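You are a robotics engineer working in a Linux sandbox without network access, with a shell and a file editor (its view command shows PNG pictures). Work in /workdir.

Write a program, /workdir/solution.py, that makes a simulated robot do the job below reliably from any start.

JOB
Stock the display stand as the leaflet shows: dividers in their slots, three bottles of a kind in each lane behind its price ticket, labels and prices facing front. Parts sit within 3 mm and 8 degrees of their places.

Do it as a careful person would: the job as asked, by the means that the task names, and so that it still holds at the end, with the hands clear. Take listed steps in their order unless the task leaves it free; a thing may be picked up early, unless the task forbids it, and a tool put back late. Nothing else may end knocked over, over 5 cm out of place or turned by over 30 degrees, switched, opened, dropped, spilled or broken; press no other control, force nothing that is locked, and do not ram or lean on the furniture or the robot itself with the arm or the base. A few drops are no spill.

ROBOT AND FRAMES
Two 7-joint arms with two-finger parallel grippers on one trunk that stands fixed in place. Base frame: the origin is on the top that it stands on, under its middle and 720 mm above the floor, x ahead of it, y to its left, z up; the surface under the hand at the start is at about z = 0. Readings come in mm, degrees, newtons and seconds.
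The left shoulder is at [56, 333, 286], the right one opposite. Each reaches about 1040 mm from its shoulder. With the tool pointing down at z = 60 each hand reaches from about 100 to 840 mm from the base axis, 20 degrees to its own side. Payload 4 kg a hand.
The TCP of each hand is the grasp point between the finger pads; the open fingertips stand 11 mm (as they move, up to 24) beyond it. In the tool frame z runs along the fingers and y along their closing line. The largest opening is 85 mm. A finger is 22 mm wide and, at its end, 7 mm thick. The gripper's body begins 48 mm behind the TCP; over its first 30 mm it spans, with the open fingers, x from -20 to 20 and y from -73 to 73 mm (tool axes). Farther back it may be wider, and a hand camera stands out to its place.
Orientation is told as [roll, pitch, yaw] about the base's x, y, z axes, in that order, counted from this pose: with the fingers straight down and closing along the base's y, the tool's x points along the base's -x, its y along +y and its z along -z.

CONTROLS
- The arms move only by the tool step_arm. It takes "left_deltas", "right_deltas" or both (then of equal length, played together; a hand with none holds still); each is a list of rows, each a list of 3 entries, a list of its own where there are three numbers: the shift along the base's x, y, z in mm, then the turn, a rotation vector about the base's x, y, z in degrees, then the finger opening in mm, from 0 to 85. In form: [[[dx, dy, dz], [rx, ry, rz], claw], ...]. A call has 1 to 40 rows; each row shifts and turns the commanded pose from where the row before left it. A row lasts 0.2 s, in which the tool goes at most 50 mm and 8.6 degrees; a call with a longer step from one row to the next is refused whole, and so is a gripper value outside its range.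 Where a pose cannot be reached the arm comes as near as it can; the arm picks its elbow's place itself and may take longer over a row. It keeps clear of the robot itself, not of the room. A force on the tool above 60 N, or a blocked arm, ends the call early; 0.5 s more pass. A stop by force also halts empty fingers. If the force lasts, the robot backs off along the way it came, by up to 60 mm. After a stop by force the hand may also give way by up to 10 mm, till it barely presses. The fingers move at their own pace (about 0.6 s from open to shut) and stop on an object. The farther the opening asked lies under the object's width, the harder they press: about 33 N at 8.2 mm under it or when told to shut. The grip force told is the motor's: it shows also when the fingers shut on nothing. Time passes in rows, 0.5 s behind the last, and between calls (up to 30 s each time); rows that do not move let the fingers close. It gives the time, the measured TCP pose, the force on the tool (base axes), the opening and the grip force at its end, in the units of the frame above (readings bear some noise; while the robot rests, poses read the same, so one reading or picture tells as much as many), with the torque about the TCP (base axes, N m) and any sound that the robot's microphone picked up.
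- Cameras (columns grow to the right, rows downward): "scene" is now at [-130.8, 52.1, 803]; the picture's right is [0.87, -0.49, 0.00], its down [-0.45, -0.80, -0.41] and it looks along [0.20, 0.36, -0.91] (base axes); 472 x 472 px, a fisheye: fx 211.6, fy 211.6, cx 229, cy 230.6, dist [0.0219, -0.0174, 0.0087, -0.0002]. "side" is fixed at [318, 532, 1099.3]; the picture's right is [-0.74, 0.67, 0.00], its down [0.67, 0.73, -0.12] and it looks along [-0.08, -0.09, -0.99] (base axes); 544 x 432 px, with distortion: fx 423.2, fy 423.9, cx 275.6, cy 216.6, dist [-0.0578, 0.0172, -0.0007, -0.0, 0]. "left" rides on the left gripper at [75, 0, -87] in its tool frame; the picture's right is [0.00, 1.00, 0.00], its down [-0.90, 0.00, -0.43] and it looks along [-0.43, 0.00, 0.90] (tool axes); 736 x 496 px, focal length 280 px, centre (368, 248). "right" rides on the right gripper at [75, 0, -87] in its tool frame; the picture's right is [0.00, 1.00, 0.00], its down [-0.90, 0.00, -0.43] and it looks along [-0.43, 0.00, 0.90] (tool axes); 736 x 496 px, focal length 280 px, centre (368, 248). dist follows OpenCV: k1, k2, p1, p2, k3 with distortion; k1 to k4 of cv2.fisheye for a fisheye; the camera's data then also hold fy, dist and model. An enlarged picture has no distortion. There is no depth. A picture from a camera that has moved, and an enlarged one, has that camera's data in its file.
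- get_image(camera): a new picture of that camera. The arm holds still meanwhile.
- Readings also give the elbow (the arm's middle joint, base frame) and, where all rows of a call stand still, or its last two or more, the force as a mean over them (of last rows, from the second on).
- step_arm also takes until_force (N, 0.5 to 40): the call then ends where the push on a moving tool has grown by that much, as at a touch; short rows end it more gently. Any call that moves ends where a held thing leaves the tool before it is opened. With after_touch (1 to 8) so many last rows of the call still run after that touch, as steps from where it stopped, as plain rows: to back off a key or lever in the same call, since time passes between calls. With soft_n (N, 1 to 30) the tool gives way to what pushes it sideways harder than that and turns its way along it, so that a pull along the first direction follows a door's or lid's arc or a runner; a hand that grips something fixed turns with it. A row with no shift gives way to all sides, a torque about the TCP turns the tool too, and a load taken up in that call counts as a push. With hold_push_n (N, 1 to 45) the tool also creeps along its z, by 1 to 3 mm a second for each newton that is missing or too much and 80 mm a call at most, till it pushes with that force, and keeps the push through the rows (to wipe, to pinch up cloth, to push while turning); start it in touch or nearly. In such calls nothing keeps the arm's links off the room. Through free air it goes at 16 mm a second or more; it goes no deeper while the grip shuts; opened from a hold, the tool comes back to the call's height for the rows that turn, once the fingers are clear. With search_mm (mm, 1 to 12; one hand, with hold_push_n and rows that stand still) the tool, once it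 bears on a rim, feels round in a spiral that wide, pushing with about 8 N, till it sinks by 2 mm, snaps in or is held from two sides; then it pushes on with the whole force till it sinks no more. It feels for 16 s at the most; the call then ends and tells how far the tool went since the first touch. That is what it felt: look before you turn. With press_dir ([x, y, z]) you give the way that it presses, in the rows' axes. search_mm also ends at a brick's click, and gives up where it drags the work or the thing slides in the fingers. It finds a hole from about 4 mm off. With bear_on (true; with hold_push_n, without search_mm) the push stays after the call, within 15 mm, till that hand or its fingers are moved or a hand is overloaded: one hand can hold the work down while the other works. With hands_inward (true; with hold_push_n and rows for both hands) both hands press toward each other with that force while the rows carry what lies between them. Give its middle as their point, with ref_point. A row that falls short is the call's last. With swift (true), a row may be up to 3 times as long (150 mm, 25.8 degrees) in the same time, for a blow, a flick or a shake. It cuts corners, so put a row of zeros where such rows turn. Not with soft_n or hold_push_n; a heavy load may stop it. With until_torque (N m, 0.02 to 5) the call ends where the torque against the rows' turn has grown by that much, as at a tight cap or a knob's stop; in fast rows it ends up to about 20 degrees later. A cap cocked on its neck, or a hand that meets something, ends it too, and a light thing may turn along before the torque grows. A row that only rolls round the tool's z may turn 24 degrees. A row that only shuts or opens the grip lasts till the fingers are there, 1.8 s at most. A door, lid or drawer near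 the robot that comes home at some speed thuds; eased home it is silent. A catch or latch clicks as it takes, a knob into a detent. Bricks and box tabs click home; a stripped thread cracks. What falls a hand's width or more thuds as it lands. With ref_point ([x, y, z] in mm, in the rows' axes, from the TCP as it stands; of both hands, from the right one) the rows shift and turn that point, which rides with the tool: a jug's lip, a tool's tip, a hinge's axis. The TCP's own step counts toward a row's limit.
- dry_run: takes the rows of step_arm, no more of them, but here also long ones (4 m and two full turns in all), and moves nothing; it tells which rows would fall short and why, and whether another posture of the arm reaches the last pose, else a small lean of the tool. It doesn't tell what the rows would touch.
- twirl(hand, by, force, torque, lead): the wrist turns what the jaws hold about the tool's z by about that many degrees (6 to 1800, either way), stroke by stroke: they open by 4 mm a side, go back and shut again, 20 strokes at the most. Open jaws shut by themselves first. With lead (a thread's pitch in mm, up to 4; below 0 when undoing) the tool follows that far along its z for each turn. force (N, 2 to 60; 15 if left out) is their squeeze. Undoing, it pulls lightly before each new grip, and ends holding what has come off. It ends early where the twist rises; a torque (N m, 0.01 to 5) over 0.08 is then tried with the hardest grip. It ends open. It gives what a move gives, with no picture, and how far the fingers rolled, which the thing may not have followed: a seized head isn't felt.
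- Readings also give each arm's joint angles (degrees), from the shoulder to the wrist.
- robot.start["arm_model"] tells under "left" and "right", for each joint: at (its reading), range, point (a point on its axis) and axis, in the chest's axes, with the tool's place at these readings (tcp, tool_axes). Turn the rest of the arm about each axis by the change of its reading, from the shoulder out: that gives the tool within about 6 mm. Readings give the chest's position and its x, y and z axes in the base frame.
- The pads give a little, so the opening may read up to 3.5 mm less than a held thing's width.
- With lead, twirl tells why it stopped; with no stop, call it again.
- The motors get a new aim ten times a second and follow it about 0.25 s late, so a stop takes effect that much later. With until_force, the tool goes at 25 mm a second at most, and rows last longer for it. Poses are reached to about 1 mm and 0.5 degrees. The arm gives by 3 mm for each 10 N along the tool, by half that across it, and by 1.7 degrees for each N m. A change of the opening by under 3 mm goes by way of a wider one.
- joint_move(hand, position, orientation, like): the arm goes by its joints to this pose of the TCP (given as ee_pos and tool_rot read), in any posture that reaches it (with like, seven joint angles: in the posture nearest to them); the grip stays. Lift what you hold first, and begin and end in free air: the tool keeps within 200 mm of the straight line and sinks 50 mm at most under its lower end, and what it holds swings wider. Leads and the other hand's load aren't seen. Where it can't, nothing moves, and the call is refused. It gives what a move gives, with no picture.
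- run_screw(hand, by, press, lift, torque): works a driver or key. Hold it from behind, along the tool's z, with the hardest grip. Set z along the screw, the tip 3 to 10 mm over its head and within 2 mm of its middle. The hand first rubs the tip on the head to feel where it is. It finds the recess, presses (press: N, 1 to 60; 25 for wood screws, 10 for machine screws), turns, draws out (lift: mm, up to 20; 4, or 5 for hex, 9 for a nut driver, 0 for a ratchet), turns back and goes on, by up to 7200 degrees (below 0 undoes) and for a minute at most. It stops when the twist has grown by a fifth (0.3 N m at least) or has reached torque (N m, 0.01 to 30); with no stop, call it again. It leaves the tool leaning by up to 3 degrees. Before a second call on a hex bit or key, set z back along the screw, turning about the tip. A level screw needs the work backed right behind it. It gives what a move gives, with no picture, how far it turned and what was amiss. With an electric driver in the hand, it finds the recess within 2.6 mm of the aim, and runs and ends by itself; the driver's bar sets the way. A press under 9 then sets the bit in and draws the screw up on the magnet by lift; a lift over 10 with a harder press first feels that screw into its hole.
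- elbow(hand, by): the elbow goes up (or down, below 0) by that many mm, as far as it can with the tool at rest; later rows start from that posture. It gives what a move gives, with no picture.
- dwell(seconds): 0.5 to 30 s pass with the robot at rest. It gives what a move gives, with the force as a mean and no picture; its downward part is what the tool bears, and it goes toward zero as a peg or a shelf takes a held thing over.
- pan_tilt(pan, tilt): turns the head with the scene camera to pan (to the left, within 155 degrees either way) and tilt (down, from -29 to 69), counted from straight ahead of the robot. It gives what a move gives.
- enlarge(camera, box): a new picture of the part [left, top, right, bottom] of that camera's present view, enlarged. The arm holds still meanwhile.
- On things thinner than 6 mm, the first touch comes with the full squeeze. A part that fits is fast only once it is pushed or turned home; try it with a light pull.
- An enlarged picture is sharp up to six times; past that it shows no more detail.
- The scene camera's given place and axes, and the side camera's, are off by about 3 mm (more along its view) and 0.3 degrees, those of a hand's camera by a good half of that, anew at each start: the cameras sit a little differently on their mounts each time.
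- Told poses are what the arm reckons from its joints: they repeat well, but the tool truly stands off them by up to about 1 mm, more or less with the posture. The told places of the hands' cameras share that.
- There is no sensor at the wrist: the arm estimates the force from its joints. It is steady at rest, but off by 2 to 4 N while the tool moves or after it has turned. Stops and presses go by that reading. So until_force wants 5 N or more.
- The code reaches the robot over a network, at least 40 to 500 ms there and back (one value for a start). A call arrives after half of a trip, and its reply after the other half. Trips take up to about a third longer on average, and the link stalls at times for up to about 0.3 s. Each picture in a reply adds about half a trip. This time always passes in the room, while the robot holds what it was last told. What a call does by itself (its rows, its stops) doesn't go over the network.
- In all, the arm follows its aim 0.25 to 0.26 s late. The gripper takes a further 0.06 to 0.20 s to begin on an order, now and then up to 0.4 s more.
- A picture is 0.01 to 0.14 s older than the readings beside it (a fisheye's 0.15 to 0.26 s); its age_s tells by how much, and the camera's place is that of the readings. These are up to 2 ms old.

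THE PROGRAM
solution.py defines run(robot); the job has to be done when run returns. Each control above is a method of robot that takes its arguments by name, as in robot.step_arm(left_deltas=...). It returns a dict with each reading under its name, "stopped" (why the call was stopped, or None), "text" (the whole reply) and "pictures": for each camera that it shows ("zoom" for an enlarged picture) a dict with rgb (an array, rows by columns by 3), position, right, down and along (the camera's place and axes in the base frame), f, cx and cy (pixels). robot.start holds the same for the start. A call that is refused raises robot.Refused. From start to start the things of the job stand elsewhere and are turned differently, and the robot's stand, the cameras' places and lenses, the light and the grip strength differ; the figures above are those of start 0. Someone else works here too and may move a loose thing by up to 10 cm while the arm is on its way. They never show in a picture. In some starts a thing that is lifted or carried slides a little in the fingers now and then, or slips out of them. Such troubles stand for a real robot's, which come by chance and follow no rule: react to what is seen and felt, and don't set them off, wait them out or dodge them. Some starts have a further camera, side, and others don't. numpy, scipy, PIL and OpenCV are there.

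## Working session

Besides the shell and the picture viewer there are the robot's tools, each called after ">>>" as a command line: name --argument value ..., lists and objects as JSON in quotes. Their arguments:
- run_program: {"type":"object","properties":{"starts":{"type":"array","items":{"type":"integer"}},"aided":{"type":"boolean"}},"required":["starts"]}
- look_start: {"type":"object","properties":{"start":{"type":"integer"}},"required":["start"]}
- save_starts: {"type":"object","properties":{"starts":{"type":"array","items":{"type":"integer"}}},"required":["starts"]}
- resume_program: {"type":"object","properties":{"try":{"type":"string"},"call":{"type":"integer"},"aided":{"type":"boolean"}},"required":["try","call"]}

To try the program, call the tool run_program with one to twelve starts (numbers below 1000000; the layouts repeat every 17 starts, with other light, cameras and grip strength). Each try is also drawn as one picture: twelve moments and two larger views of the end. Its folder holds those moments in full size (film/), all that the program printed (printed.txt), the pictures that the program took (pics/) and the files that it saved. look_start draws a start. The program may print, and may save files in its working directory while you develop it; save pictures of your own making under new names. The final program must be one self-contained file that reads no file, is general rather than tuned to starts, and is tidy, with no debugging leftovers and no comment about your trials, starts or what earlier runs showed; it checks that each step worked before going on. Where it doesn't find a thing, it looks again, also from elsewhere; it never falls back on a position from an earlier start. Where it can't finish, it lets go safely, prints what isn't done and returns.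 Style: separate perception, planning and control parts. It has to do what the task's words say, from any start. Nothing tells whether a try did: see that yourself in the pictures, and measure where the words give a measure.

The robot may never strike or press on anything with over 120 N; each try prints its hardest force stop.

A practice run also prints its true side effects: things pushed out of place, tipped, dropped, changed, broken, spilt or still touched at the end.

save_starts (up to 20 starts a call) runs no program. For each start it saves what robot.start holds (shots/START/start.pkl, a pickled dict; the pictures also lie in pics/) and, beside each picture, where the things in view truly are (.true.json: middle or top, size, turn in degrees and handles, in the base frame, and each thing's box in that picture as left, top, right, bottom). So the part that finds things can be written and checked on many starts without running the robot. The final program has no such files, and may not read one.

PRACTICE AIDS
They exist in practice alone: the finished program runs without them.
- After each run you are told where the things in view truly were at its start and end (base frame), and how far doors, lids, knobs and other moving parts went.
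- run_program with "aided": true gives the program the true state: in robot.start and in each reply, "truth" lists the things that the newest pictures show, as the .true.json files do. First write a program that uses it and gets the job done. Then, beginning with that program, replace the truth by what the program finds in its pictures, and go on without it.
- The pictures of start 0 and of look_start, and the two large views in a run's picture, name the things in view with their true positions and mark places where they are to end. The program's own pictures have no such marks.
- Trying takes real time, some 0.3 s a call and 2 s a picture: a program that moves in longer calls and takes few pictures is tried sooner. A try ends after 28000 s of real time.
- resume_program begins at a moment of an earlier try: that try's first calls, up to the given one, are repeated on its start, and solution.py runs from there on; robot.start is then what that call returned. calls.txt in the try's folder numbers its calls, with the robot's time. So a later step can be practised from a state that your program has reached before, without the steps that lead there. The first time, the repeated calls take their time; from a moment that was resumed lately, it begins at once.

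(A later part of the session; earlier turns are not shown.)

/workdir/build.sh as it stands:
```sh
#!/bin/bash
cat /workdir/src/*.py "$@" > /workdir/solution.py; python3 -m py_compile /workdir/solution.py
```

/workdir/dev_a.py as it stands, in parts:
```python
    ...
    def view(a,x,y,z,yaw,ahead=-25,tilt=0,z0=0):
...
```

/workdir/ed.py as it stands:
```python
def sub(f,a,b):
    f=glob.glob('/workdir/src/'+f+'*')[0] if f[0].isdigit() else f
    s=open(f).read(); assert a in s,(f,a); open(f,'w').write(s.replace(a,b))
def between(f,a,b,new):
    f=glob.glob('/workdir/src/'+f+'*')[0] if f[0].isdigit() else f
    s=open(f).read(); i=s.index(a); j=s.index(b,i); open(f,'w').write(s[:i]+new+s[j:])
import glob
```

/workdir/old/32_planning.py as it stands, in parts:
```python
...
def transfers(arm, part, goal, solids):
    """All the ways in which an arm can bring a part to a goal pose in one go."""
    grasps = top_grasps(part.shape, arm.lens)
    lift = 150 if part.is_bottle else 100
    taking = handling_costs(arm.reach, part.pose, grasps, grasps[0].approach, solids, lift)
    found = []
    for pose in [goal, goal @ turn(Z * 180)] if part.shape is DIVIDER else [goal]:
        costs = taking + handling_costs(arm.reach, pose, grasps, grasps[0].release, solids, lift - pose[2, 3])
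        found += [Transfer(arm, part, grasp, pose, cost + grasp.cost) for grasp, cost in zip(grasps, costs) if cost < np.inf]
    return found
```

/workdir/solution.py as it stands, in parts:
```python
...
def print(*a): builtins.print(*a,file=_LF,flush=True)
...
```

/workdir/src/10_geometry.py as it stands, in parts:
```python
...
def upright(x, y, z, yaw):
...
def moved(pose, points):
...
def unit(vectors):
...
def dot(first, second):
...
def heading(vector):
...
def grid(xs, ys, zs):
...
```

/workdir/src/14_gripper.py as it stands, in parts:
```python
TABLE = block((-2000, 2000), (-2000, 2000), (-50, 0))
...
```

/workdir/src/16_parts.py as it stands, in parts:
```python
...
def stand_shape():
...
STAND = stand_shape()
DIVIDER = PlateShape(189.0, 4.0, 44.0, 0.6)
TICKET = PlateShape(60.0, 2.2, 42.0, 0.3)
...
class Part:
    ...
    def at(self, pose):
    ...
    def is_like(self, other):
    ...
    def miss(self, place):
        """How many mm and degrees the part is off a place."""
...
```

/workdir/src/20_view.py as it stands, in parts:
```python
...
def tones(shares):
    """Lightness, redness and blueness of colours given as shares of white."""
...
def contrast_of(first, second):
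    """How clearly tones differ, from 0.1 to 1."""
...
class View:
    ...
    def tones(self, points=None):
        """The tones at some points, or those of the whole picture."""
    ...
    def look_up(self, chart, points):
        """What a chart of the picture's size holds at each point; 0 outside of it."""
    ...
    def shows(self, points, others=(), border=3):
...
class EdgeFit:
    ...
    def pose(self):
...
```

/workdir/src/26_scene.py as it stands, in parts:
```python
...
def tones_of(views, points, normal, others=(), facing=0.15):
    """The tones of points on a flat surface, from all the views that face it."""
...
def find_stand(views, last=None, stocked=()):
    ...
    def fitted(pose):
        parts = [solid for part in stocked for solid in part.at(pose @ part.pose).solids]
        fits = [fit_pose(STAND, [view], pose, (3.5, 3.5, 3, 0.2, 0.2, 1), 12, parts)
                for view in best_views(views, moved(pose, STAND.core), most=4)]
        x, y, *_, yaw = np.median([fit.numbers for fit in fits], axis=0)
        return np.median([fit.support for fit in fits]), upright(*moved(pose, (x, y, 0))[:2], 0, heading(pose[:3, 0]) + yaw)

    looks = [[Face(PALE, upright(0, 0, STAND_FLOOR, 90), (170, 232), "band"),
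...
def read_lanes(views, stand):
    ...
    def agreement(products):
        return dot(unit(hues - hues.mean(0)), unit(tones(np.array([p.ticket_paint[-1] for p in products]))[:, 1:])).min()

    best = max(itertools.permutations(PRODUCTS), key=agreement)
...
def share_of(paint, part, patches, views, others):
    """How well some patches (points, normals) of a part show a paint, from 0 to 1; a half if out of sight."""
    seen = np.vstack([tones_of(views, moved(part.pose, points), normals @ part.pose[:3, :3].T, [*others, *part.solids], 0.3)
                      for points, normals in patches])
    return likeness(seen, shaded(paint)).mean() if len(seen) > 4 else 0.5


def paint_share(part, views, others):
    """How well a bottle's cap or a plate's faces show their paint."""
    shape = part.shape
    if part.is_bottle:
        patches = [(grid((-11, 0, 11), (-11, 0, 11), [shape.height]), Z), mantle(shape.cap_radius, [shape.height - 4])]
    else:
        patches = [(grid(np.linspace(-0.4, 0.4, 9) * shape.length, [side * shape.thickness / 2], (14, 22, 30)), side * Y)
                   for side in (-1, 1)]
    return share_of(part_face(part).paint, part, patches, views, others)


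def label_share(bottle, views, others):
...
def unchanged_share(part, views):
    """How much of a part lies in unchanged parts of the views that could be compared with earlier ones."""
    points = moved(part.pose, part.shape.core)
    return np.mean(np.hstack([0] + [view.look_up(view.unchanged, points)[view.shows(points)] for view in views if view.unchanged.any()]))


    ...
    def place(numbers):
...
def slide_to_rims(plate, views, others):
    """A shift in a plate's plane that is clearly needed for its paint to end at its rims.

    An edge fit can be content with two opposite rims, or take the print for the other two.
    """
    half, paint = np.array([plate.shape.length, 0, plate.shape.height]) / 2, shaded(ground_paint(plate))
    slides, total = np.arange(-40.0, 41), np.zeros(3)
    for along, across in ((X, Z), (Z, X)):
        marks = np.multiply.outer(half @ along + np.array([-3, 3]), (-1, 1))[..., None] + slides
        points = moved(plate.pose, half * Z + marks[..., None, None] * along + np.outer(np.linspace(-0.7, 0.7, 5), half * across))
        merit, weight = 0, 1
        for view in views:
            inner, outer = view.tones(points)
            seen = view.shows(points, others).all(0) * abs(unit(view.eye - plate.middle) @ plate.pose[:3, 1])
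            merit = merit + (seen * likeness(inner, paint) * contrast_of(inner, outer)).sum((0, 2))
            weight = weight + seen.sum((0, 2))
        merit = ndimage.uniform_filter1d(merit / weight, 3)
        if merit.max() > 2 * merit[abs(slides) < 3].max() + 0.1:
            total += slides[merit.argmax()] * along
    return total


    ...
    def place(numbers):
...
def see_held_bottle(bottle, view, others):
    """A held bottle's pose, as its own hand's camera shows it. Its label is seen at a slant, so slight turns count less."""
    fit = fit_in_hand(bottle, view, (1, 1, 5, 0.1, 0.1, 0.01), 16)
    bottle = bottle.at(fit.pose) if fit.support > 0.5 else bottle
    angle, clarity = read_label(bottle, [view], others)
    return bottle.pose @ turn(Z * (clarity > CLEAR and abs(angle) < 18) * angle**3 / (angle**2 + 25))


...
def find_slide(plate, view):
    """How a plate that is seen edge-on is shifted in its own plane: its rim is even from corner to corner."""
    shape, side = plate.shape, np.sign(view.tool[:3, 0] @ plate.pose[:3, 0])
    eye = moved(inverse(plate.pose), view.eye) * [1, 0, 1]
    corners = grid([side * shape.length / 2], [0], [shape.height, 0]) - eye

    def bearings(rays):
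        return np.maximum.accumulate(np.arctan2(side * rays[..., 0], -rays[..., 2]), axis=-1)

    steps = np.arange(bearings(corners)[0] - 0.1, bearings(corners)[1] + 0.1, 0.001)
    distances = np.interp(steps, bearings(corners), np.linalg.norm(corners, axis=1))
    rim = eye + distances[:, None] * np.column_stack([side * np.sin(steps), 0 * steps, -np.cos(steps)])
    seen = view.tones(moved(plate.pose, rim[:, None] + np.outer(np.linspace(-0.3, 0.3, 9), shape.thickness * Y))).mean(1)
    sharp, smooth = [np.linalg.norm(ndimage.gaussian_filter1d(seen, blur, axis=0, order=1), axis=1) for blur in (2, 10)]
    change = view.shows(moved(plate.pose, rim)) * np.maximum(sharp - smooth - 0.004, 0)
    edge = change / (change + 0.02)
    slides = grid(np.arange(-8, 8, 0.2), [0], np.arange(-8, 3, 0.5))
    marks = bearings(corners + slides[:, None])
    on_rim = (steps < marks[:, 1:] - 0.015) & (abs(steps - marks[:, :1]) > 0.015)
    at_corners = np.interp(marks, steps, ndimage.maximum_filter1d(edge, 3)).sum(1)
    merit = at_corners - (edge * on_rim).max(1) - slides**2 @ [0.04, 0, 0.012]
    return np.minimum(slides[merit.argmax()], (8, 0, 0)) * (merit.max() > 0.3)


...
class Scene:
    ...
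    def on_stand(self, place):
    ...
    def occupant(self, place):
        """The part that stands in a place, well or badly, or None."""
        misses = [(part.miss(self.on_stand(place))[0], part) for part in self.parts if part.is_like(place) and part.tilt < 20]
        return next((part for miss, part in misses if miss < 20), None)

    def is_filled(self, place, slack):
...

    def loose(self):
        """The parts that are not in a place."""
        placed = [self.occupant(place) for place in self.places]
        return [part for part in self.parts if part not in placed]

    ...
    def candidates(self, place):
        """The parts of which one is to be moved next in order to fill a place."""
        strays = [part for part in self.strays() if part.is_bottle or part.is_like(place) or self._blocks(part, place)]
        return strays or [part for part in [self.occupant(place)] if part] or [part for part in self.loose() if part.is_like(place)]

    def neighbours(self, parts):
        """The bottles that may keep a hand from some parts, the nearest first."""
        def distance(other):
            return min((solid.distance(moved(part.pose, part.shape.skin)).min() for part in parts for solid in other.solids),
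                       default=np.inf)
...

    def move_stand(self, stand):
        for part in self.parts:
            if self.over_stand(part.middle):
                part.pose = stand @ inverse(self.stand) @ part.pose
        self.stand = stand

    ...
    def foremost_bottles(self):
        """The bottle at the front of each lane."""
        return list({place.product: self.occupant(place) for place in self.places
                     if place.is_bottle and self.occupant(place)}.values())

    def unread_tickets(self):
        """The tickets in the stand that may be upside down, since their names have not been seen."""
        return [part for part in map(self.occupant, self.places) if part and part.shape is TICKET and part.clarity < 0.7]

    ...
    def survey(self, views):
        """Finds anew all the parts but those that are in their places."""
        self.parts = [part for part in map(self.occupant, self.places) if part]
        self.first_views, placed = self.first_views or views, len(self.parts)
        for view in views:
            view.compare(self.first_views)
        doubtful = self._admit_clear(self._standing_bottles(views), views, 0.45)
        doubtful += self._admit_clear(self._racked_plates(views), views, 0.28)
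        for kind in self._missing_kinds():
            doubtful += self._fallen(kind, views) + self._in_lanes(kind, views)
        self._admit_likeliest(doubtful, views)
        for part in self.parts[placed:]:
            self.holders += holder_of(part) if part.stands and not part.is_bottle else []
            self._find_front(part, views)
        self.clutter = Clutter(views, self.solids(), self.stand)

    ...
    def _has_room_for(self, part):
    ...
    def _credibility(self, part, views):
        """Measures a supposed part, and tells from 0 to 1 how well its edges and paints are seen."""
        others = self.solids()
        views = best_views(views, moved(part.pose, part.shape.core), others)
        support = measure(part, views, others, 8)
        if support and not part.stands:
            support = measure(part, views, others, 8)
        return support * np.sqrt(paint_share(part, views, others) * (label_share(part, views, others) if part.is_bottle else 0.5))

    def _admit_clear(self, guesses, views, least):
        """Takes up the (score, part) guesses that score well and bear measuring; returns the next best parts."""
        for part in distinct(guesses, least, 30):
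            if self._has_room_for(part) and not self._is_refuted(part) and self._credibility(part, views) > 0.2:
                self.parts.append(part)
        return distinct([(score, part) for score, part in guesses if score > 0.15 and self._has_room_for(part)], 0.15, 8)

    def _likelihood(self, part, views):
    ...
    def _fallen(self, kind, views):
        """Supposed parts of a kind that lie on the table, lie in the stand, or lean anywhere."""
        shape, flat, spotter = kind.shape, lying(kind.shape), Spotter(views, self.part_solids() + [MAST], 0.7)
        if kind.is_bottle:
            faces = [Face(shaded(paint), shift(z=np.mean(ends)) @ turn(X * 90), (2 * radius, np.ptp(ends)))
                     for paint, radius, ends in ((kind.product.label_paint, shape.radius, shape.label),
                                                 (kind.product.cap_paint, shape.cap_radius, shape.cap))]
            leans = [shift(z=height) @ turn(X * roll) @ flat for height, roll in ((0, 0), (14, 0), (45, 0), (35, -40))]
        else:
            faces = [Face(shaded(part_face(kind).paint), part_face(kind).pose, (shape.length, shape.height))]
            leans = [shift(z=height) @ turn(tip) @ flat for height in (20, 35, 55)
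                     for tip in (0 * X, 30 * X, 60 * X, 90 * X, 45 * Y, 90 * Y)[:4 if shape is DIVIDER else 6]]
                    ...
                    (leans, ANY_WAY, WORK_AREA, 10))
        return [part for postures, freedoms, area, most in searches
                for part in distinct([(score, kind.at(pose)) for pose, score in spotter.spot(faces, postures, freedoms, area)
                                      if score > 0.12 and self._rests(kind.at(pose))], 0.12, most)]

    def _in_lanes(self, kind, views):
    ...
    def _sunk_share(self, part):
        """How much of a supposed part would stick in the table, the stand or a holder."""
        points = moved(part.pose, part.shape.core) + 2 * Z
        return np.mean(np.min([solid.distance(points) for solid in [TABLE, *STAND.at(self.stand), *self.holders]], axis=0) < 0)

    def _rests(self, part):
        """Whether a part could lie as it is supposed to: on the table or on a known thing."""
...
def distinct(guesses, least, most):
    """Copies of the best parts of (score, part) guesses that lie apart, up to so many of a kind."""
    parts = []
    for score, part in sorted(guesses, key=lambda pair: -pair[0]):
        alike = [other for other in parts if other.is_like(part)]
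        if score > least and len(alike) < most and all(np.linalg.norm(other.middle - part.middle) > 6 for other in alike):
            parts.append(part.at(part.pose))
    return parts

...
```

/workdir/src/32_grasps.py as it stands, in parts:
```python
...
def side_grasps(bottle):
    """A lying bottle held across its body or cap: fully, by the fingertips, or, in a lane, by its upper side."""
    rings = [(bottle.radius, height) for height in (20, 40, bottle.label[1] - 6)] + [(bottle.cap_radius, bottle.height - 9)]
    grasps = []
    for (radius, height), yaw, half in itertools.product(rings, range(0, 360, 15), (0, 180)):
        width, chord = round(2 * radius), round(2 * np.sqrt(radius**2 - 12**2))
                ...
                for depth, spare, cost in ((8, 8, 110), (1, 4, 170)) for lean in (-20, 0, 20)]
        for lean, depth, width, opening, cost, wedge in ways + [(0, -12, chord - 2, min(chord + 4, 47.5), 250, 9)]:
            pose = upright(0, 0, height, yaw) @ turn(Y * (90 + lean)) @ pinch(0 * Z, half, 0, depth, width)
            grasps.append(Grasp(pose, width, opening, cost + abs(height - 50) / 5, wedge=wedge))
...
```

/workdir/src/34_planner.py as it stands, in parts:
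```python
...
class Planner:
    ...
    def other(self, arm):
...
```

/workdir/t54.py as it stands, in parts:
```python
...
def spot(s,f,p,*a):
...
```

```bash
cd /workdir && cat > lint.py <<'E'
import ast,re,collections,builtins,symtable
s=open('solution.py').read(); t=ast.parse(s); L=s.split('\n')
print(len(L),'lines;',sum(len(l)>120 for l in L),'>120;',sum(len(l)>130 for l in L),'>130; max',max(map(len,L)))
used=collections.Counter()
for n in ast.walk(t):
    if isinstance(n,ast.Name) and isinstance(n.ctx,ast.Load): used[n.id]+=1
    if isinstance(n,ast.Attribute) and isinstance(n.ctx,ast.Load): used[n.attr]+=1
top=set()
for n in ast.walk(t):
    names=[]
    if isinstance(n,(ast.FunctionDef,ast.ClassDef)): names=[n.name]
    elif isinstance(n,ast.Name) and isinstance(n.ctx,ast.Store): names=[n.id]
    elif isinstance(n,ast.Attribute) and isinstance(n.ctx,ast.Store): names=[n.attr]
    elif isinstance(n,(ast.Import,ast.ImportFrom)): names=[(a.asname or a.name) for a in n.names]
    for x in names:
        if not used[x] and not x.startswith('_'): print('unused',x,n.lineno)
for f in ast.walk(t):
    if isinstance(f,ast.FunctionDef):
        ld={n.id for n in ast.walk(f) if isinstance(n,ast.Name) and isinstance(n.ctx,ast.Load)}
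        for x in {a.arg for a in f.args.args}|{n.id for n in ast.walk(f) if isinstance(n,ast.Name) and isinstance(n.ctx,ast.Store)}:
            if x not in ld and x not in('self','_'): print('unused local',f.name,x,f.lineno)
st=symtable.symtable(s,'s','exec'); g={x.get_name() for x in st.get_symbols() if x.is_assigned() or x.is_imported()}
def walk(tb):
    for x in tb.get_symbols():
        if x.is_global() and x.get_name() not in g and not hasattr(builtins,x.get_name()): print('undefined',x.get_name(),tb.get_name())
    for c in tb.get_children(): walk(c)
walk(st)
for i,l in enumerate(L):
    if re.match(r'(def|class|@)',l) and not L[i-1].startswith(('@','#')) and (L[i-1] or (L[i-2] and not L[i-2].startswith('#'))): print('blank',i+1,l)
    if i>2 and not l and not L[i-1] and not L[i-2]: print('3 blank',i+1)
    if l!=l.rstrip(): print('trail',i+1)
E
./build.sh && python3 lint.py; awk 'length>120{print FILENAME":"FNR": "length}' src/*.py | tr '\n' ' '
```

```text
2520 lines; 47 >120; 9 >130; max 141
unused doubt 656
src/16_parts.py:67: 121 src/16_parts.py:74: 122 src/24_spot.py:15: 130 src/24_spot.py:47: 124 src/24_spot.py:105: 122 src/26_scene.py:40: 124 src/26_scene.py:74: 121 src/26_scene.py:119: 124 src/26_scene.py:130: 121 src/26_scene.py:150: 137 src/26_scene.py:192: 130 src/26_scene.py:246: 124 src/26_scene.py:278: 121 src/26_scene.py:370: 126 src/26_scene.py:396: 132 src/26_scene.py:401: 125 src/26_scene.py:403: 135 src/26_scene.py:447: 121 src/26_scene.py:491: 130 src/26_scene.py:498: 121 src/26_scene.py:547: 125 src/26_scene.py:564: 127 src/26_scene.py:591: 122 src/32_grasps.py:72: 123 src/32_grasps.py:78: 124 src/32_grasps.py:110: 130 src/34_planner.py:41: 122 src/34_planner.py:83: 122 src/34_planner.py:135: 131 src/34_planner.py:170: 127 src/34_planner.py:172: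 131 src/34_planner.py:174: 125 src/34_planner.py:182: 126 src/40_control.py:55: 126 src/40_control.py:88: 128 src/40_control.py:94: 123 src/40_control.py:112: 127 src/42_hands.py:7: 122 src/42_hands.py:8: 131 src/42_hands.py:29: 121 src/42_hands.py:34: 135 src/42_hands.py:113: 123 src/42_hands.py:148: 122 src/42_hands.py:261: 141 src/50_job.py:71: 131 src/50_job.py:131: 121 src/50_job.py:168: 123 
```

```bash
cd /workdir && cat src/00_head.py src/16_parts.py | sed -n 1,105p; cat src/30_kinematics.py
```

```text
"""Stocks the supplement display stand: dividers, price tickets, then the bottles row by row.

Lengths are in mm and angles in degrees. Poses are 4 x 4 matrices in the robot's base frame.
The file has five parts: geometry, perception, planning, control and the job itself.
"""
import collections
import copy
import functools
import itertools
from dataclasses import dataclass

import cv2
import numpy as np
from scipy import ndimage, optimize
from scipy.spatial.transform import Rotation

# The stand's frame: x to the right and y to the back as a customer sees it, z up from the table.
# A part's frame has its origin under its middle, and the stand's axes once it is in its place.
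STAND_FLOOR = 14.0
STAND_MIDDLE = 3.5
SLOTS = (-102.0, -34.0, 34.0, 102.0)
LANES = (-68.0, 0.0, 68.0)
CHANNEL = -95.95
HOLDER_FLOOR = 8.0


def stand_shape():
    def between(centres, half_gap, top):
        xs = [-116] + [x + side * half_gap for x in centres for side in (-1, 1)] + [116]
        return [bevelled(a, b, STAND_FLOOR, top, (1.5, 1.5), a > -116, b < 116) for a, b in zip(xs[::2], xs[1::2])]

    across = (-116, 116)
    solids = [block(across, (-101.5, 101.5), (0, STAND_FLOOR)), block(across, (98.7, 101.5), (STAND_FLOOR, 74)),
              along_x(bevelled(-101.5, -97.5, STAND_FLOOR, 23.2, (1.5, 1.5), at_start=False), across),
              along_x(bevelled(-94.4, -91.7, STAND_FLOOR, 23.2, (1.25, 1.5), at_stop=False), across)]
    solids += [along_y(outline, ys) for outline in between(SLOTS, 2.4, 32.2) for ys in ((-91.7, -82.8), (89.4, 98.7))]
    solids += [along_y(outline, (-97.5, -94.4)) for outline in between(LANES, 30.75, 23.2)]
    return Shape(solids, spacing=2.0, lowest_edge=0.5)


STAND = stand_shape()


DIVIDER = PlateShape(189.0, 4.0, 44.0, 0.6)
TICKET = PlateShape(60.0, 2.2, 42.0, 0.3)


# A paint is a list of the colours that a surface shows in light and in shade, as shares of white.
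WHITE = tuple((light * (1 - cool), light, light * (1 + cool)) for light in (1.0, 1.25) for cool in (-0.04, 0, 0.05))
PALE = tuple((light * (1 - cool), light, light * (1 + cool)) for light in (0.6, 0.8, 1.1) for cool in (0, 0.06))
ORANGE = ((0.85, 0.53, 0.28), (0.98, 0.74, 0.58), (0.5, 0.35, 0.17))
SLATE = ((0.12, 0.13, 0.13), (0.2, 0.22, 0.24), (0.33, 0.37, 0.43))
YELLOW = ((0.5, 0.5, 0.12), (1.0, 0.98, 0.25), (0.55, 0.5, 0.03), (0.95, 0.9, 0.04))
RED = ((0.3, 0.17, 0.12), (0.58, 0.3, 0.23))
PURPLE = ((0.23, 0.16, 0.26), (0.45, 0.3, 0.58))
TEAL = ((0.17, 0.26, 0.25), (0.17, 0.35, 0.36), (0.2, 0.55, 0.58))
WOOD = ((0.63, 0.5, 0.37), (0.42, 0.32, 0.23))
SILVER = ((0.4, 0.45, 0.44), (0.8, 0.82, 0.82))
FLOOR_LIGHTNESS = 0.9


@dataclass(eq=False)
class Product:
    """A kind of bottle. The print on its label is a list of patches: from and to in degrees round
    the bottle from its front, from and to in height, and how much lighter than the label's ground."""
    name: str
    bottle: BottleShape
    pitch: float
    ticket_paint: tuple
    cap_paint: tuple
    label_paint: tuple
    print: list


IRON = Product("iron", BottleShape(26.0, (3.2, 77.0), 83, 23.0, (90, 113.0)), 53.7, RED, WHITE, RED, [
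    (-27.5, 27.5, 49.5, 71.8, 1), (-16, 16, 54, 64, 0.7), (-27, 27, 37.3, 44.5, 0.55), (-45, 45, 26, 33.3, 0.5),
    (-27.5, 27.5, 18, 22, 0.25), (-32, 32, 6.8, 11.7, 0.45), (-63.5, -56, 0, 80, 0.4), (56, 63.5, 0, 80, 0.4),
    (-176, -69, 18, 46.5, 0.08), (84, 176, 7, 46.5, 0.08), (-177, -117.5, 6.5, 16.5, 1), (-174, -121, 9.5, 13.7, 0.7),
    (133.5, 178.5, 6.5, 27.5, 1), (137, 175, 11, 25.8, 0.65)])
LUTEIN = Product("lutein", BottleShape(25.5, (5.6, 68.1), 74, 20.6, (84, 101.0)), 52.7, PURPLE, ORANGE, SILVER, [
    (-29, 30, 53.3, 63, -0.75), (-42, 42, 43.3, 49.5, -0.35), (-39, 40, 36.4, 38.7, -0.8), (-32, 33, 33.2, 35.2, -0.8),
    (-25, 26, 30, 31.7, -0.8), (-18, 19, 26.8, 28.3, -0.8), (-11, 12, 23.7, 25, -0.8), (-24, 24, 16, 19.8, -0.2),
    (-27, 28, 8.8, 13, -0.45), (-176, -138, 30.5, 58.5, -0.13), (-133, -74, 31, 58.5, -0.15), (85, 127, 21, 58.5, -0.13),
    (134, 176, 42, 58.5, -0.13), (-177, -118, 20.5, 28.5, 0.2), (-174, -120, 22.7, 26.6, -0.35),
    (133.5, 178.5, 20.5, 40.3, 0.25), (137, 175, 25, 38.7, -0.45)])
FISH_OIL = Product("fish oil", BottleShape(27.3, (9.1, 58.7), 66, 19.7, (80, 94.0)), 56.6, TEAL, WHITE, TEAL, [
    (-39, 39, 47, 53, 0.45), (-40, 40, 35.5, 42, 0.5), (-25, 28, 20.3, 24, 0.25),
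    *[(middle - 8.5, middle + 8.5, 26.7, 31.3, 0.7) for middle in (-41, -20.5, 0, 20.5, 41)],
    (-176, -72, 22, 53.5, -0.06), (85, 176, 16, 53.5, -0.06), (-25, 26, 12, 16, -0.1),
    (-176.5, -118, 14, 20.5, 1), (-174, -120, 15.3, 19.3, 0.65), (133.5, 178.5, 14, 34.7, 1), (137, 175, 18.6, 33, 0.45)])
PRODUCTS = (IRON, LUTEIN, FISH_OIL)


@dataclass(eq=False)
class Part:
    """A divider, ticket or bottle, or the place of one. clarity tells how well its label or print was read."""
    shape: Shape
    product: Product
    pose: np.ndarray
    clarity: float = 0.0

    @property
    def is_bottle(self):
        return isinstance(self.shape, BottleShape)

# ======================================================================================
# Planning: reach, clearance and the choice of grasps and views
# ======================================================================================

class Reach:
    """What one arm can reach with its elbow up, and paths that swing round its base."""

    UPPER_ARM, FOREARM, HAND = 420.8, 314.3, 309.5

    def __init__(self, shoulder):
        self.shoulder = np.asarray(shoulder, float)

    def _wrist(self, poses):
        return poses[..., :3, 3] - self.HAND * poses[..., :3, 2] - self.shoulder

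    def bearing(self, pose):
        return heading(self._wrist(pose))

    def spin(self, poses):
        """The tool's turn about its own axis, counted from the middle of the last joint's range."""
        elbow_axis = unit(np.cross(Z, self._wrist(poses)))
        return angle_about(poses[..., :3, 2], -elbow_axis, poses[..., :3, 1])

    def margin(self, poses):
        """Degrees left to the nearest joint limit or singular posture; below 0 is out of reach."""
        wrist, tool = self._wrist(poses), poses[..., :3, 2]
        span = np.linalg.norm(wrist, axis=-1)
        upper, fore = self.UPPER_ARM, self.FOREARM
        elbow_bend = np.degrees(np.arccos(np.clip((span**2 - upper**2 - fore**2) / (2 * upper * fore), -1, 1)))
        dip = np.arccos(np.clip((span**2 + fore**2 - upper**2) / (2 * span * fore), -1, 1))[..., None]
        elbow_axis = unit(np.cross(Z, wrist))
        forearm = unit(wrist) * np.cos(dip) + np.cross(elbow_axis, unit(wrist)) * np.sin(dip)
        wrist_axis = unit(np.cross(forearm, tool))
        wrist_bend = angle_between(forearm, tool)
        forearm_roll = angle_about(forearm, elbow_axis, wrist_axis)
        spin = self.spin(poses)
        last_joint = spin - angle_about(tool, elbow_axis, wrist_axis)
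        radius = np.linalg.norm(wrist[..., :2], axis=-1)
        return np.min([elbow_bend - 20, 141 - elbow_bend, wrist_bend - 18, 112 - wrist_bend,
                       75 - abs(forearm_roll), 160 - abs(spin), 160 - abs(last_joint), (radius - 170) / 4], axis=0)

    def _coordinates(self, pose):
        wrist = self._wrist(pose)
        lean = turn(-Z * heading(wrist))[:3, :3] @ pose[:3, 2]
        return np.array([heading(wrist), np.hypot(*wrist[:2]), pose[2, 3], self.spin(pose), *lean])

    def _pose(self, coordinates):
        bearing, radius, height, spin = coordinates[:4]
        tool = unit(coordinates[4:])
        across = unit(-Y + tool * tool[1])
        pose = shift(radius + self.HAND * tool[0], self.HAND * tool[1], height)
        pose[:3, :3] = np.column_stack([np.cross(across, tool), across, tool])
        return upright(*self.shoulder[:2], 0, bearing) @ pose @ turn(Z * spin)

    def swing(self, start, goal, last_joint=None):
        """Poses from start to goal that cut across where they can, but go round the arm's base
        and keep the last joint in its range."""
        first, last = self._coordinates(start), self._coordinates(goal)
        if last_joint is not None:
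            first[3] = last_joint + wrapped(first[3] - last_joint)
        shares = np.linspace(0, 1, 2 + int(np.linalg.norm((last - first) * [0.8, 0.1, 0.1, 0.2, 12, 12, 12])))
        path = first + np.outer(shares, last - first)
        sweep = np.radians(np.clip(abs(last[0] - first[0]), 1, 170))
        chord = np.sin(sweep) / (np.sin(sweep * (1 - shares)) / first[1] + np.sin(sweep * shares) / last[1])
        path[:, 1] = np.maximum(chord, np.minimum(path[:, 1], 300))
        return np.array([self._pose(coordinates) for coordinates in path])

    def station(self, bearing, radius, height, spin):
        """A pose with the tool pointing down, given by its bearing and distance from the arm's base."""
        return self._pose(np.array([bearing, radius, height, spin, 0, 0, -1.0]))


class Lens:
    """What a hand camera shows of points that are given in its tool's frame."""

    def __init__(self, view):
        self.from_tool = inverse(view.told) @ view.tool
        self.focal, self.centre, self.size = view.focal, view.centre, view.size

    def pixels(self, points):
        local = moved(self.from_tool, points)
        return self.centre + self.focal * local[:, :2] / np.maximum(local[:, 2:], 1.0)

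    def shows(self, points):
        pixels = self.pixels(points)
        return ((pixels > 8) & (pixels < self.size - 8)).all(1) & ~hidden(gripper_solids(WIDE_OPEN), CAMERA, points, 3)

    def box(self, points, border=45):
        """The part of the picture to enlarge so as to show the points."""
        pixels = np.clip(self.pixels(points), 0, self.size)
        size = np.clip(np.ptp(pixels, axis=0) + 2 * border, self.size / 4, self.size)
        size = self.size * (size / self.size).max()
        corner = np.clip((pixels.min(0) + pixels.max(0) - size) / 2, 0, self.size - size)
        return [int(value) for value in (*corner, *(corner + size))]
```

```bash
cd /workdir && grep -n "doubt\b" src/*.py | cut -c1-200; for f in 24_spot; do awk 'length>120{print FNR": "$0}' src/$f.py; done; sed -n 12,17p src/24_spot.py; sed -n 45,49p src/24_spot.py; sed -n 103,107p src/24_spot.py; grep -l "\.doubt" *.py
```

```text
src/20_view.py:217:        self.doubt = np.sqrt(np.diag(np.linalg.inv(certainty)))
15:         ring, sides = np.column_stack([np.cos(angles), np.sin(angles), 0 * angles]), grid(np.linspace(-0.9, 0.9, 6), (-1, 1), [0])
47:         poses = np.vstack([self._seeds(faces[0], charts[0], posture, area, 30000 // len(postures)) for posture in postures])
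105:                 merit = merit + facing * (seen * (inner[..., 0] - 1) * contrast_of(inner[..., 1:], outer[..., 1:])).sum(1)
    def __init__(self, paint, pose, size, form="rectangle"):
        self.paint, self.pose, self.half = paint, pose, np.array([*size, 0]) / 2
        angles = np.linspace(0, 2 * np.pi, 12, endpoint=False)
        ring, sides = np.column_stack([np.cos(angles), np.sin(angles), 0 * angles]), grid(np.linspace(-0.9, 0.9, 6), (-1, 1), [0])
        rim, self.outward = {"rectangle": (np.clip(1.5 * ring, -1, 1), np.rint(0.9 * ring)),
                             "disc": (ring, ring), "band": (sides, sides * Y)}[form]
        """
        charts = [self._charts(face.paint) for face in faces]
        poses = np.vstack([self._seeds(faces[0], charts[0], posture, area, 30000 // len(postures)) for posture in postures])
        poses, scores = self._thinned(poses, self._scores(faces, charts, poses, 6))
        size = faces[0].half.max()
                seen = (inner[..., 0] > 0) & (outer[..., 0] > 0)
                facing = abs(dot(placed[:, :3, 2], unit(view.eye - placed[:, :3, 3])))
                merit = merit + facing * (seen * (inner[..., 0] - 1) * contrast_of(inner[..., 1:], outer[..., 1:])).sum(1)
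                weight = weight + facing * seen.sum(1)
            scores.append(merit / weight)
dev_job0.py
solution.py
```

```bash
cd /workdir && sed -n 150,235p src/20_view.py
```

```text
    def nearest(self, window):
        """The offset of the likeliest picture edge within window mm of each edge, and its weight."""
        before, here, after = self.contrast[:, :-2], self.contrast[:, 1:-1], self.contrast[:, 2:]
        offsets = np.arange(1 - self.steps, self.steps) * self.STEP
        nearness = np.maximum(1 - (offsets / np.maximum(window * self.scale, 1.6)[:, None]) ** 2, 0)
        merit = ((here >= before) & (here > after)) * np.sqrt(here) * nearness
        best = np.arange(self.count), merit.argmax(1)
        peak = 0.5 * (after - before)[best] / np.maximum((2 * here - before - after)[best], 1e-6)
        weights = (merit[best] > 0) * np.clip((here[best] - 3) / 8, 0, 1) * self.lengths
        return offsets[best[1]] + np.clip(peak, -1, 1) * self.STEP, weights


class EdgeFit:
    """Fits the numbers that place a shape, so that its edges lie on those of some pictures.

    place(numbers) gives the shape's pose for each view; spread is how far each number may be from 0.
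    """

    def __init__(self, shape, views, place, spread, others=()):
        self.shape, self.views, self.place, self.others = shape, views, place, others
        self.spread = np.array(spread, float)
        self.numbers = np.zeros(len(spread))
        self.support, self.count = 0.0, 0

    def _match(self, window, most=1500):
        """The matches, and how many pixels their edges move for each unit of each number."""
        matches = [EdgeMatch(view, self.shape, pose, self.others, window, most)
                   for view, pose in zip(self.views, self.place(self.numbers))]
        nudged = [self.place(self.numbers + nudge) for nudge in 0.001 * np.eye(len(self.numbers))]
        rates = [np.array([match.offsets(poses[i]) for poses in nudged]).T / 0.001 for i, match in enumerate(matches)]
        return matches, rates

    def search(self, window, tries=1500):
        """Tries many numbers at once, and narrows in on those that put the most edges on contrast."""
        matches = [pair for pair in zip(*self._match(window, 400)) if pair[0].count]
        if not matches:
            return self
        random = np.random.default_rng(0)
        millimetres = np.vstack([rates / match.scale[:, None] for match, rates in matches])
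        stiffness = millimetres.T @ millimetres / len(millimetres)
        trials = random.normal(size=(tries, len(self.spread))) * self.spread
        for blur in np.geomspace(window / 8, 0.12, 7):
            scores = -0.002 * (((self.numbers + trials) / self.spread) ** 2).sum(1) * len(millimetres)
            for match, rates in matches:
                steps = np.clip(np.rint(trials @ rates.T / match.STEP).astype(int) + match.steps, 0, 2 * match.steps)
                scores += match.appeal(blur)[np.arange(match.count), steps].sum(1)
            best = trials[np.argsort(-scores)[:30]]
            scatter = np.linalg.inv(stiffness / (0.7 * blur) ** 2 + np.diag(4 / self.spread**2))
            trials = np.vstack([best, best.repeat(20, 0) + random.multivariate_normal(0 * self.spread, scatter, 600)])
        self.numbers = self.numbers + best[0]
        return self

    def refine(self, windows=(1.0, 0.6, 0.5)):
        """Least squares on the nearest edges. Afterwards support is the share of edges that were met."""
        for window in windows:
            matches, rates = self._match(window)
            rates = np.vstack(rates)
            misses, weights = np.hstack([match.nearest(window) for match in matches])
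            slack = np.maximum(0.35 * window * np.hstack([match.scale for match in matches]), 0.6)
            step = np.zeros(len(self.numbers))
            for _ in range(4):
                trust = 0.5 * weights / (1 + ((misses - rates @ step) / slack) ** 2) ** 2
                certainty = rates.T @ (rates * trust[:, None]) + np.diag(self.spread**-2)
                step = np.linalg.solve(certainty, rates.T @ (trust * misses) - self.numbers / self.spread**2)
            self.numbers = self.numbers + step
        self.count = sum(match.lengths.sum() for match in matches)
        self.support = weights[abs(misses - rates @ step) < 1.5 * slack].sum() / max(self.count, 10)
        self.doubt = np.sqrt(np.diag(np.linalg.inv(certainty)))
        return self

    @property
    def pose(self):
        return self.place(self.numbers)[0]


def nudge(numbers):
    return shift(*numbers[:3]) @ turn(numbers[3:])


def fit_pose(shape, views, guess, spread, window, others=()):
    """Fits a pose near a guess; spread holds three shifts and three turns in the thing's own axes."""
    def place(numbers):
        return [guess @ nudge(numbers)] * len(views)
    return EdgeFit(shape, views, place, spread, others).search(window).refine()
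```

```bash
cd /workdir && cp -r src /tmp/src_before_tidy && python3 - <<'E'
exec(open('ed.py').read())
sub('20',"        self.doubt = np.sqrt(np.diag(np.linalg.inv(certainty)))\n","")
sub('16',''' (85, 127, 21, 58.5, -0.13),
    (134, 176, 42, 58.5, -0.13), (-177, -118, 20.5, 28.5, 0.2), (-174, -120, 22.7, 26.6, -0.35),
    (133.5,''','''
    (85, 127, 21, 58.5, -0.13), (134, 176, 42, 58.5, -0.13), (-177, -118, 20.5, 28.5, 0.2),
    (-174, -120, 22.7, 26.6, -0.35), (133.5,''')
sub('16','''(-174, -120, 15.3, 19.3, 0.65), (133.5''','''(-174, -120, 15.3, 19.3, 0.65),
    (133.5''')
sub('16','''STAND = stand_shape()


DIVIDER''','''STAND = stand_shape()
DIVIDER''')
sub('16','''0.3)


# A paint''','''0.3)

# A paint''')
sub('24','''        ring, sides = np.column_stack([np.cos(angles), np.sin(angles), 0 * angles]), grid(np.linspace(-0.9, 0.9, 6), (-1, 1), [0])
''','''        ring = np.column_stack([np.cos(angles), np.sin(angles), 0 * angles])
        sides = grid(np.linspace(-0.9, 0.9, 6), (-1, 1), [0])
''')
sub('24','''posture, area, 30000 // len(postures)) for posture in postures])''','''posture, area, 30000 // len(postures))
                           for posture in postures])''')
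sub('24','''                merit = merit + facing * (seen * (inner[..., 0] - 1) * contrast_of(inner[..., 1:], outer[..., 1:])).sum(1)
''','''                evidence = (inner[..., 0] - 1) * contrast_of(inner[..., 1:], outer[..., 1:])
                merit = merit + facing * (seen * evidence).sum(1)
''')
sub('26','''        return np.median([fit.support for fit in fits]), upright(*moved(pose, (x, y, 0))[:2], 0, heading(pose[:3, 0]) + yaw)
''','''        support = np.median([fit.support for fit in fits])
        return support, upright(*moved(pose, (x, y, 0))[:2], 0, heading(pose[:3, 0]) + yaw)
''')
sub('26','''        return dot(unit(hues - hues.mean(0)), unit(tones(np.array([p.ticket_paint[-1] for p in products]))[:, 1:])).min()
''','''        painted = tones(np.array([product.ticket_paint[-1] for product in products]))[:, 1:]
        return dot(unit(hues - hues.mean(0)), unit(painted)).min()
''')
sub('26','''    seen = np.vstack([tones_of(views, moved(part.pose, points), normals @ part.pose[:3, :3].T, [*others, *part.solids], 0.3)
''','''    solids = [*others, *part.solids]
    seen = np.vstack([tones_of(views, moved(part.pose, points), normals @ part.pose[:3, :3].T, solids, 0.3)
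''')
sub('26','''        patches = [(grid(np.linspace(-0.4, 0.4, 9) * shape.length, [side * shape.thickness / 2], (14, 22, 30)), side * Y)
                   for side in (-1, 1)]
''','''        xs = np.linspace(-0.4, 0.4, 9) * shape.length
        patches = [(grid(xs, [side * shape.thickness / 2], (14, 22, 30)), side * Y) for side in (-1, 1)]
''')
sub('26','''    return np.mean(np.hstack([0] + [view.look_up(view.unchanged, points)[view.shows(points)] for view in views if view.unchanged.any()]))
''','''    marks = [view.look_up(view.unchanged, points)[view.shows(points)] for view in views if view.unchanged.any()]
    return np.mean(np.hstack([0] + marks))
''')
sub('26','''        points = moved(plate.pose, half * Z + marks[..., None, None] * along + np.outer(np.linspace(-0.7, 0.7, 5), half * across))
''','''        rim = half * Z + np.outer(np.linspace(-0.7, 0.7, 5), half * across)
        points = moved(plate.pose, rim + marks[..., None, None] * along)
''')
sub('26','''as its own hand's camera shows it. Its label is seen at a slant, so slight turns count less."""''','''by its own hand's camera. That sees the label at a slant, so slight turns count less."""''')
sub('26','''    seen = view.tones(moved(plate.pose, rim[:, None] + np.outer(np.linspace(-0.3, 0.3, 9), shape.thickness * Y))).mean(1)
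''','''    across = np.outer(np.linspace(-0.3, 0.3, 9), shape.thickness * Y)
    seen = view.tones(moved(plate.pose, rim[:, None] + across)).mean(1)
''')
sub('26','''        misses = [(part.miss(self.on_stand(place))[0], part) for part in self.parts if part.is_like(place) and part.tilt < 20]
        return next((part for miss, part in misses if miss < 20), None)
''','''        return next((part for part in self.parts
                     if part.is_like(place) and part.tilt < 20 and part.miss(self.on_stand(place))[0] < 20), None)
''')
sub('26','''        return strays or [part for part in [self.occupant(place)] if part] or [part for part in self.loose() if part.is_like(place)]
''','''        occupant = self.occupant(place)
        return strays or ([occupant] if occupant else [part for part in self.loose() if part.is_like(place)])
''')
between('26','''        def distance(other):''','''    def move_stand''','''        def distance(bottle):
            skins = [moved(part.pose, part.shape.skin) for part in parts]
            return min((solid.distance(skin).min() for skin in skins for solid in bottle.solids), default=np.inf)

        bottles = [part for part in self.parts if part.is_bottle and part not in parts]
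        return sorted((bottle for bottle in bottles if distance(bottle) < 50), key=distance)

''')
sub('26','''    def loose(self):
        """The parts that are not in a place."""
        placed = [self.occupant(place) for place in self.places]
''','''    def placed(self):
        return [part for part in map(self.occupant, self.places) if part]

    def loose(self):
        placed = self.placed()
''')
sub('26','''[part for part in map(self.occupant, self.places) if part and part.shape is TICKET''','''[part for part in self.placed() if part.shape is TICKET''')
sub('26','''        self.parts = [part for part in map(self.occupant, self.places) if part]
''','''        self.parts = self.placed()
''')
sub('26','''        return list({place.product: self.occupant(place) for place in self.places
                     if place.is_bottle and self.occupant(place)}.values())
''','''        return list({part.product: part for part in self.placed() if part.is_bottle}.values())
''')
sub('26','''        return support * np.sqrt(paint_share(part, views, others) * (label_share(part, views, others) if part.is_bottle else 0.5))
''','''        label = label_share(part, views, others) if part.is_bottle else 0.5
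        return support * np.sqrt(paint_share(part, views, others) * label)
''')
sub('26','''        return distinct([(score, part) for score, part in guesses if score > 0.15 and self._has_room_for(part)], 0.15, 8)
''','''        rest = [(score, part) for score, part in guesses if score > 0.15 and self._has_room_for(part)]
        return distinct(rest, 0.15, 8)
''')
sub('26','''        return [part for postures, freedoms, area, most in searches
                for part in distinct([(score, kind.at(pose)) for pose, score in spotter.spot(faces, postures, freedoms, area)
                                      if score > 0.12 and self._rests(kind.at(pose))], 0.12, most)]
''','''        found = []
        for postures, freedoms, area, most in searches:
            guesses = [(score, kind.at(pose)) for pose, score in spotter.spot(faces, postures, freedoms, area)]
            found += distinct([(score, part) for score, part in guesses if score > 0.12 and self._rests(part)], 0.12, most)
        return found
''')
sub('26','''            found += distinct([(score, part) for score, part in guesses if score > 0.12 and self._rests(part)], 0.12, most)
''','''            resting = [(score, part) for score, part in guesses if score > 0.12 and self._rests(part)]
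            found += distinct(resting, 0.12, most)
''')
sub('26','''        points = moved(part.pose, part.shape.core) + 2 * Z
        return np.mean(np.min([solid.distance(points) for solid in [TABLE, *STAND.at(self.stand), *self.holders]], axis=0) < 0)
''','''        points, solids = moved(part.pose, part.shape.core) + 2 * Z, [TABLE, *STAND.at(self.stand), *self.holders]
        return np.mean(np.min([solid.distance(points) for solid in solids], axis=0) < 0)
''')
sub('26','''        alike = [other for other in parts if other.is_like(part)]
        if score > least and len(alike) < most and all(np.linalg.norm(other.middle - part.middle) > 6 for other in alike):
''','''        gaps = [np.linalg.norm(other.middle - part.middle) for other in parts if other.is_like(part)]
        if score > least and len(gaps) < most and min(gaps, default=np.inf) > 6:
''')
sub('32','''    rings = [(bottle.radius, height) for height in (20, 40, bottle.label[1] - 6)] + [(bottle.cap_radius, bottle.height - 9)]
''','''    rings = [(bottle.radius, height) for height in (20, 40, bottle.label[1] - 6)]
    rings.append((bottle.cap_radius, bottle.height - 9))
''')
sub('32','''        for lean, depth, width, opening, cost, wedge in ways + [(0, -12, chord - 2, min(chord + 4, 47.5), 250, 9)]:
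''','''        ways.append((0, -12, chord - 2, min(chord + 4, 47.5), 250, 9))
        for lean, depth, width, opening, cost, wedge in ways:
''')
E
./build.sh; awk 'length>120{print FILENAME":"FNR": "$0}' src/*.py
```

```text
src/32_grasps.py:72:     return [Grasp(pinch(Z * (bottle.height - 9), yaw, lean, 10 + abs(lean) / 15, width), width, width + 8, abs(lean), True)
src/32_grasps.py:112:     grasps = [Grasp(shift(z=plate.height / 2) @ turn(X * side) @ pinch(X * x, yaw + half, lean, plate.thickness / 2 + 1.3, width),
src/34_planner.py:41:             costs += 100 * np.maximum(1 - np.linalg.norm((tools - failed)[:, :3] * [1.6, 1.6, 1.6, 0.02], axis=(1, 2)), 0)
src/34_planner.py:83:         turns = [turn(tilt) @ turn(Z * yaw) for yaw in range(0, 360, 20) for tilt in grid(*2 * [range(-40, 41, 20)], [0])]
src/34_planner.py:135:             taking = {arm: self._handling_costs(arm, part, part.pose) + [grasp.cost + 15 * (arm is not active) for grasp in grasps]
src/34_planner.py:170:         for posture in postures + ([] if load.part.is_bottle else [on_edge(load.part.shape, roll) for roll in (180, 90, -90)]):
src/34_planner.py:172:             free = spots[np.min([solid.distance(spots + 10 * Z) for solid in self.scene.solids() + self.body], axis=0) > size + 35]
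src/34_planner.py:174:             poses = np.array([upright(*spot, yaw) @ posture for spot in free for yaw in range(0, 360, 30)]).reshape(-1, 4, 4)
src/34_planner.py:182:                         and min(self._handling_costs(each, load.part, poses[index])[final].min() for each in self.arms) < 18):
src/40_control.py:55:                 rows.append([(there - here)[:3, 3].round(3).tolist(), turn_between(here, there).round(3).tolist(), self.claw])
src/40_control.py:88:             if not self.follow([goal], stride=stride, until_force=7) or min(gap(self.pose, before), gap(self.pose, goal)) < 1.5:
src/40_control.py:94:         rows = next(rows for rows in (self._rows(legs, 40.0 * k, 10.0 * k) for k in itertools.count(1)) if len(rows) <= 40)
src/40_control.py:112:         like = [self._bearing_sign * self.reach.bearing(station), 15, 0, 80, 0, 85, self._spin_sign * self.reach.spin(station)]
src/42_hands.py:7:     INSERTIONS = {DIVIDER: (22, [(0, 0.8, 2.5), (0, 1.8, 2.5), (1.2, 1.5, 6), (-1.2, 1.5, 6), (0, 2.8, 6.5), (0, 0, 11)]),
src/42_hands.py:8:                   TICKET: (13, [(0, 0, 3.5), (0, 0, 6.5), (1.5, 0.8, 6.5), (-1.5, -0.8, 6.5), (1.5, -0.8, 6.5), (-1.5, 0.8, 6.5)]),
src/42_hands.py:29:         """Brings an empty hand up from among the things; where the robot's body is in its way, it goes forward first."""
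src/42_hands.py:34:             above = arm.reach.station(arm.reach.bearing(start), self.RING_RADIUS, self.RING_HEIGHT, np.clip(arm.last_joint, -150, 150))
src/42_hands.py:113:             possible = arm.can_follow(*legs, *self.planner.route(arm, tool, Load(part, grasp, inverse(grasp.pose)), start))
src/42_hands.py:148:             load.pose = inverse(arm.pose) @ see_held_bottle(load.part.at(arm.pose @ load.pose), view, self.scene.solids())
src/42_hands.py:261:         self.travel(giver, giver.reach.station(20 * giver.outward, self.RING_RADIUS, self.RING_HEIGHT, np.clip(giver.last_joint, -150, 150)))
src/50_job.py:71:                 views[arm] += [self.hands.look_from(arm, arm.reach.station(bearing * arm.outward, radius, Hands.RING_HEIGHT, spin))
src/50_job.py:131:                          if not self.scene.is_filled(place, slack if place in current else max(slack, self.LATER_SLACK))]
src/50_job.py:168:         """The (arm, part, grasp) for one of some parts or, if no hand gets at them, for a neighbour that is in the way."""
```

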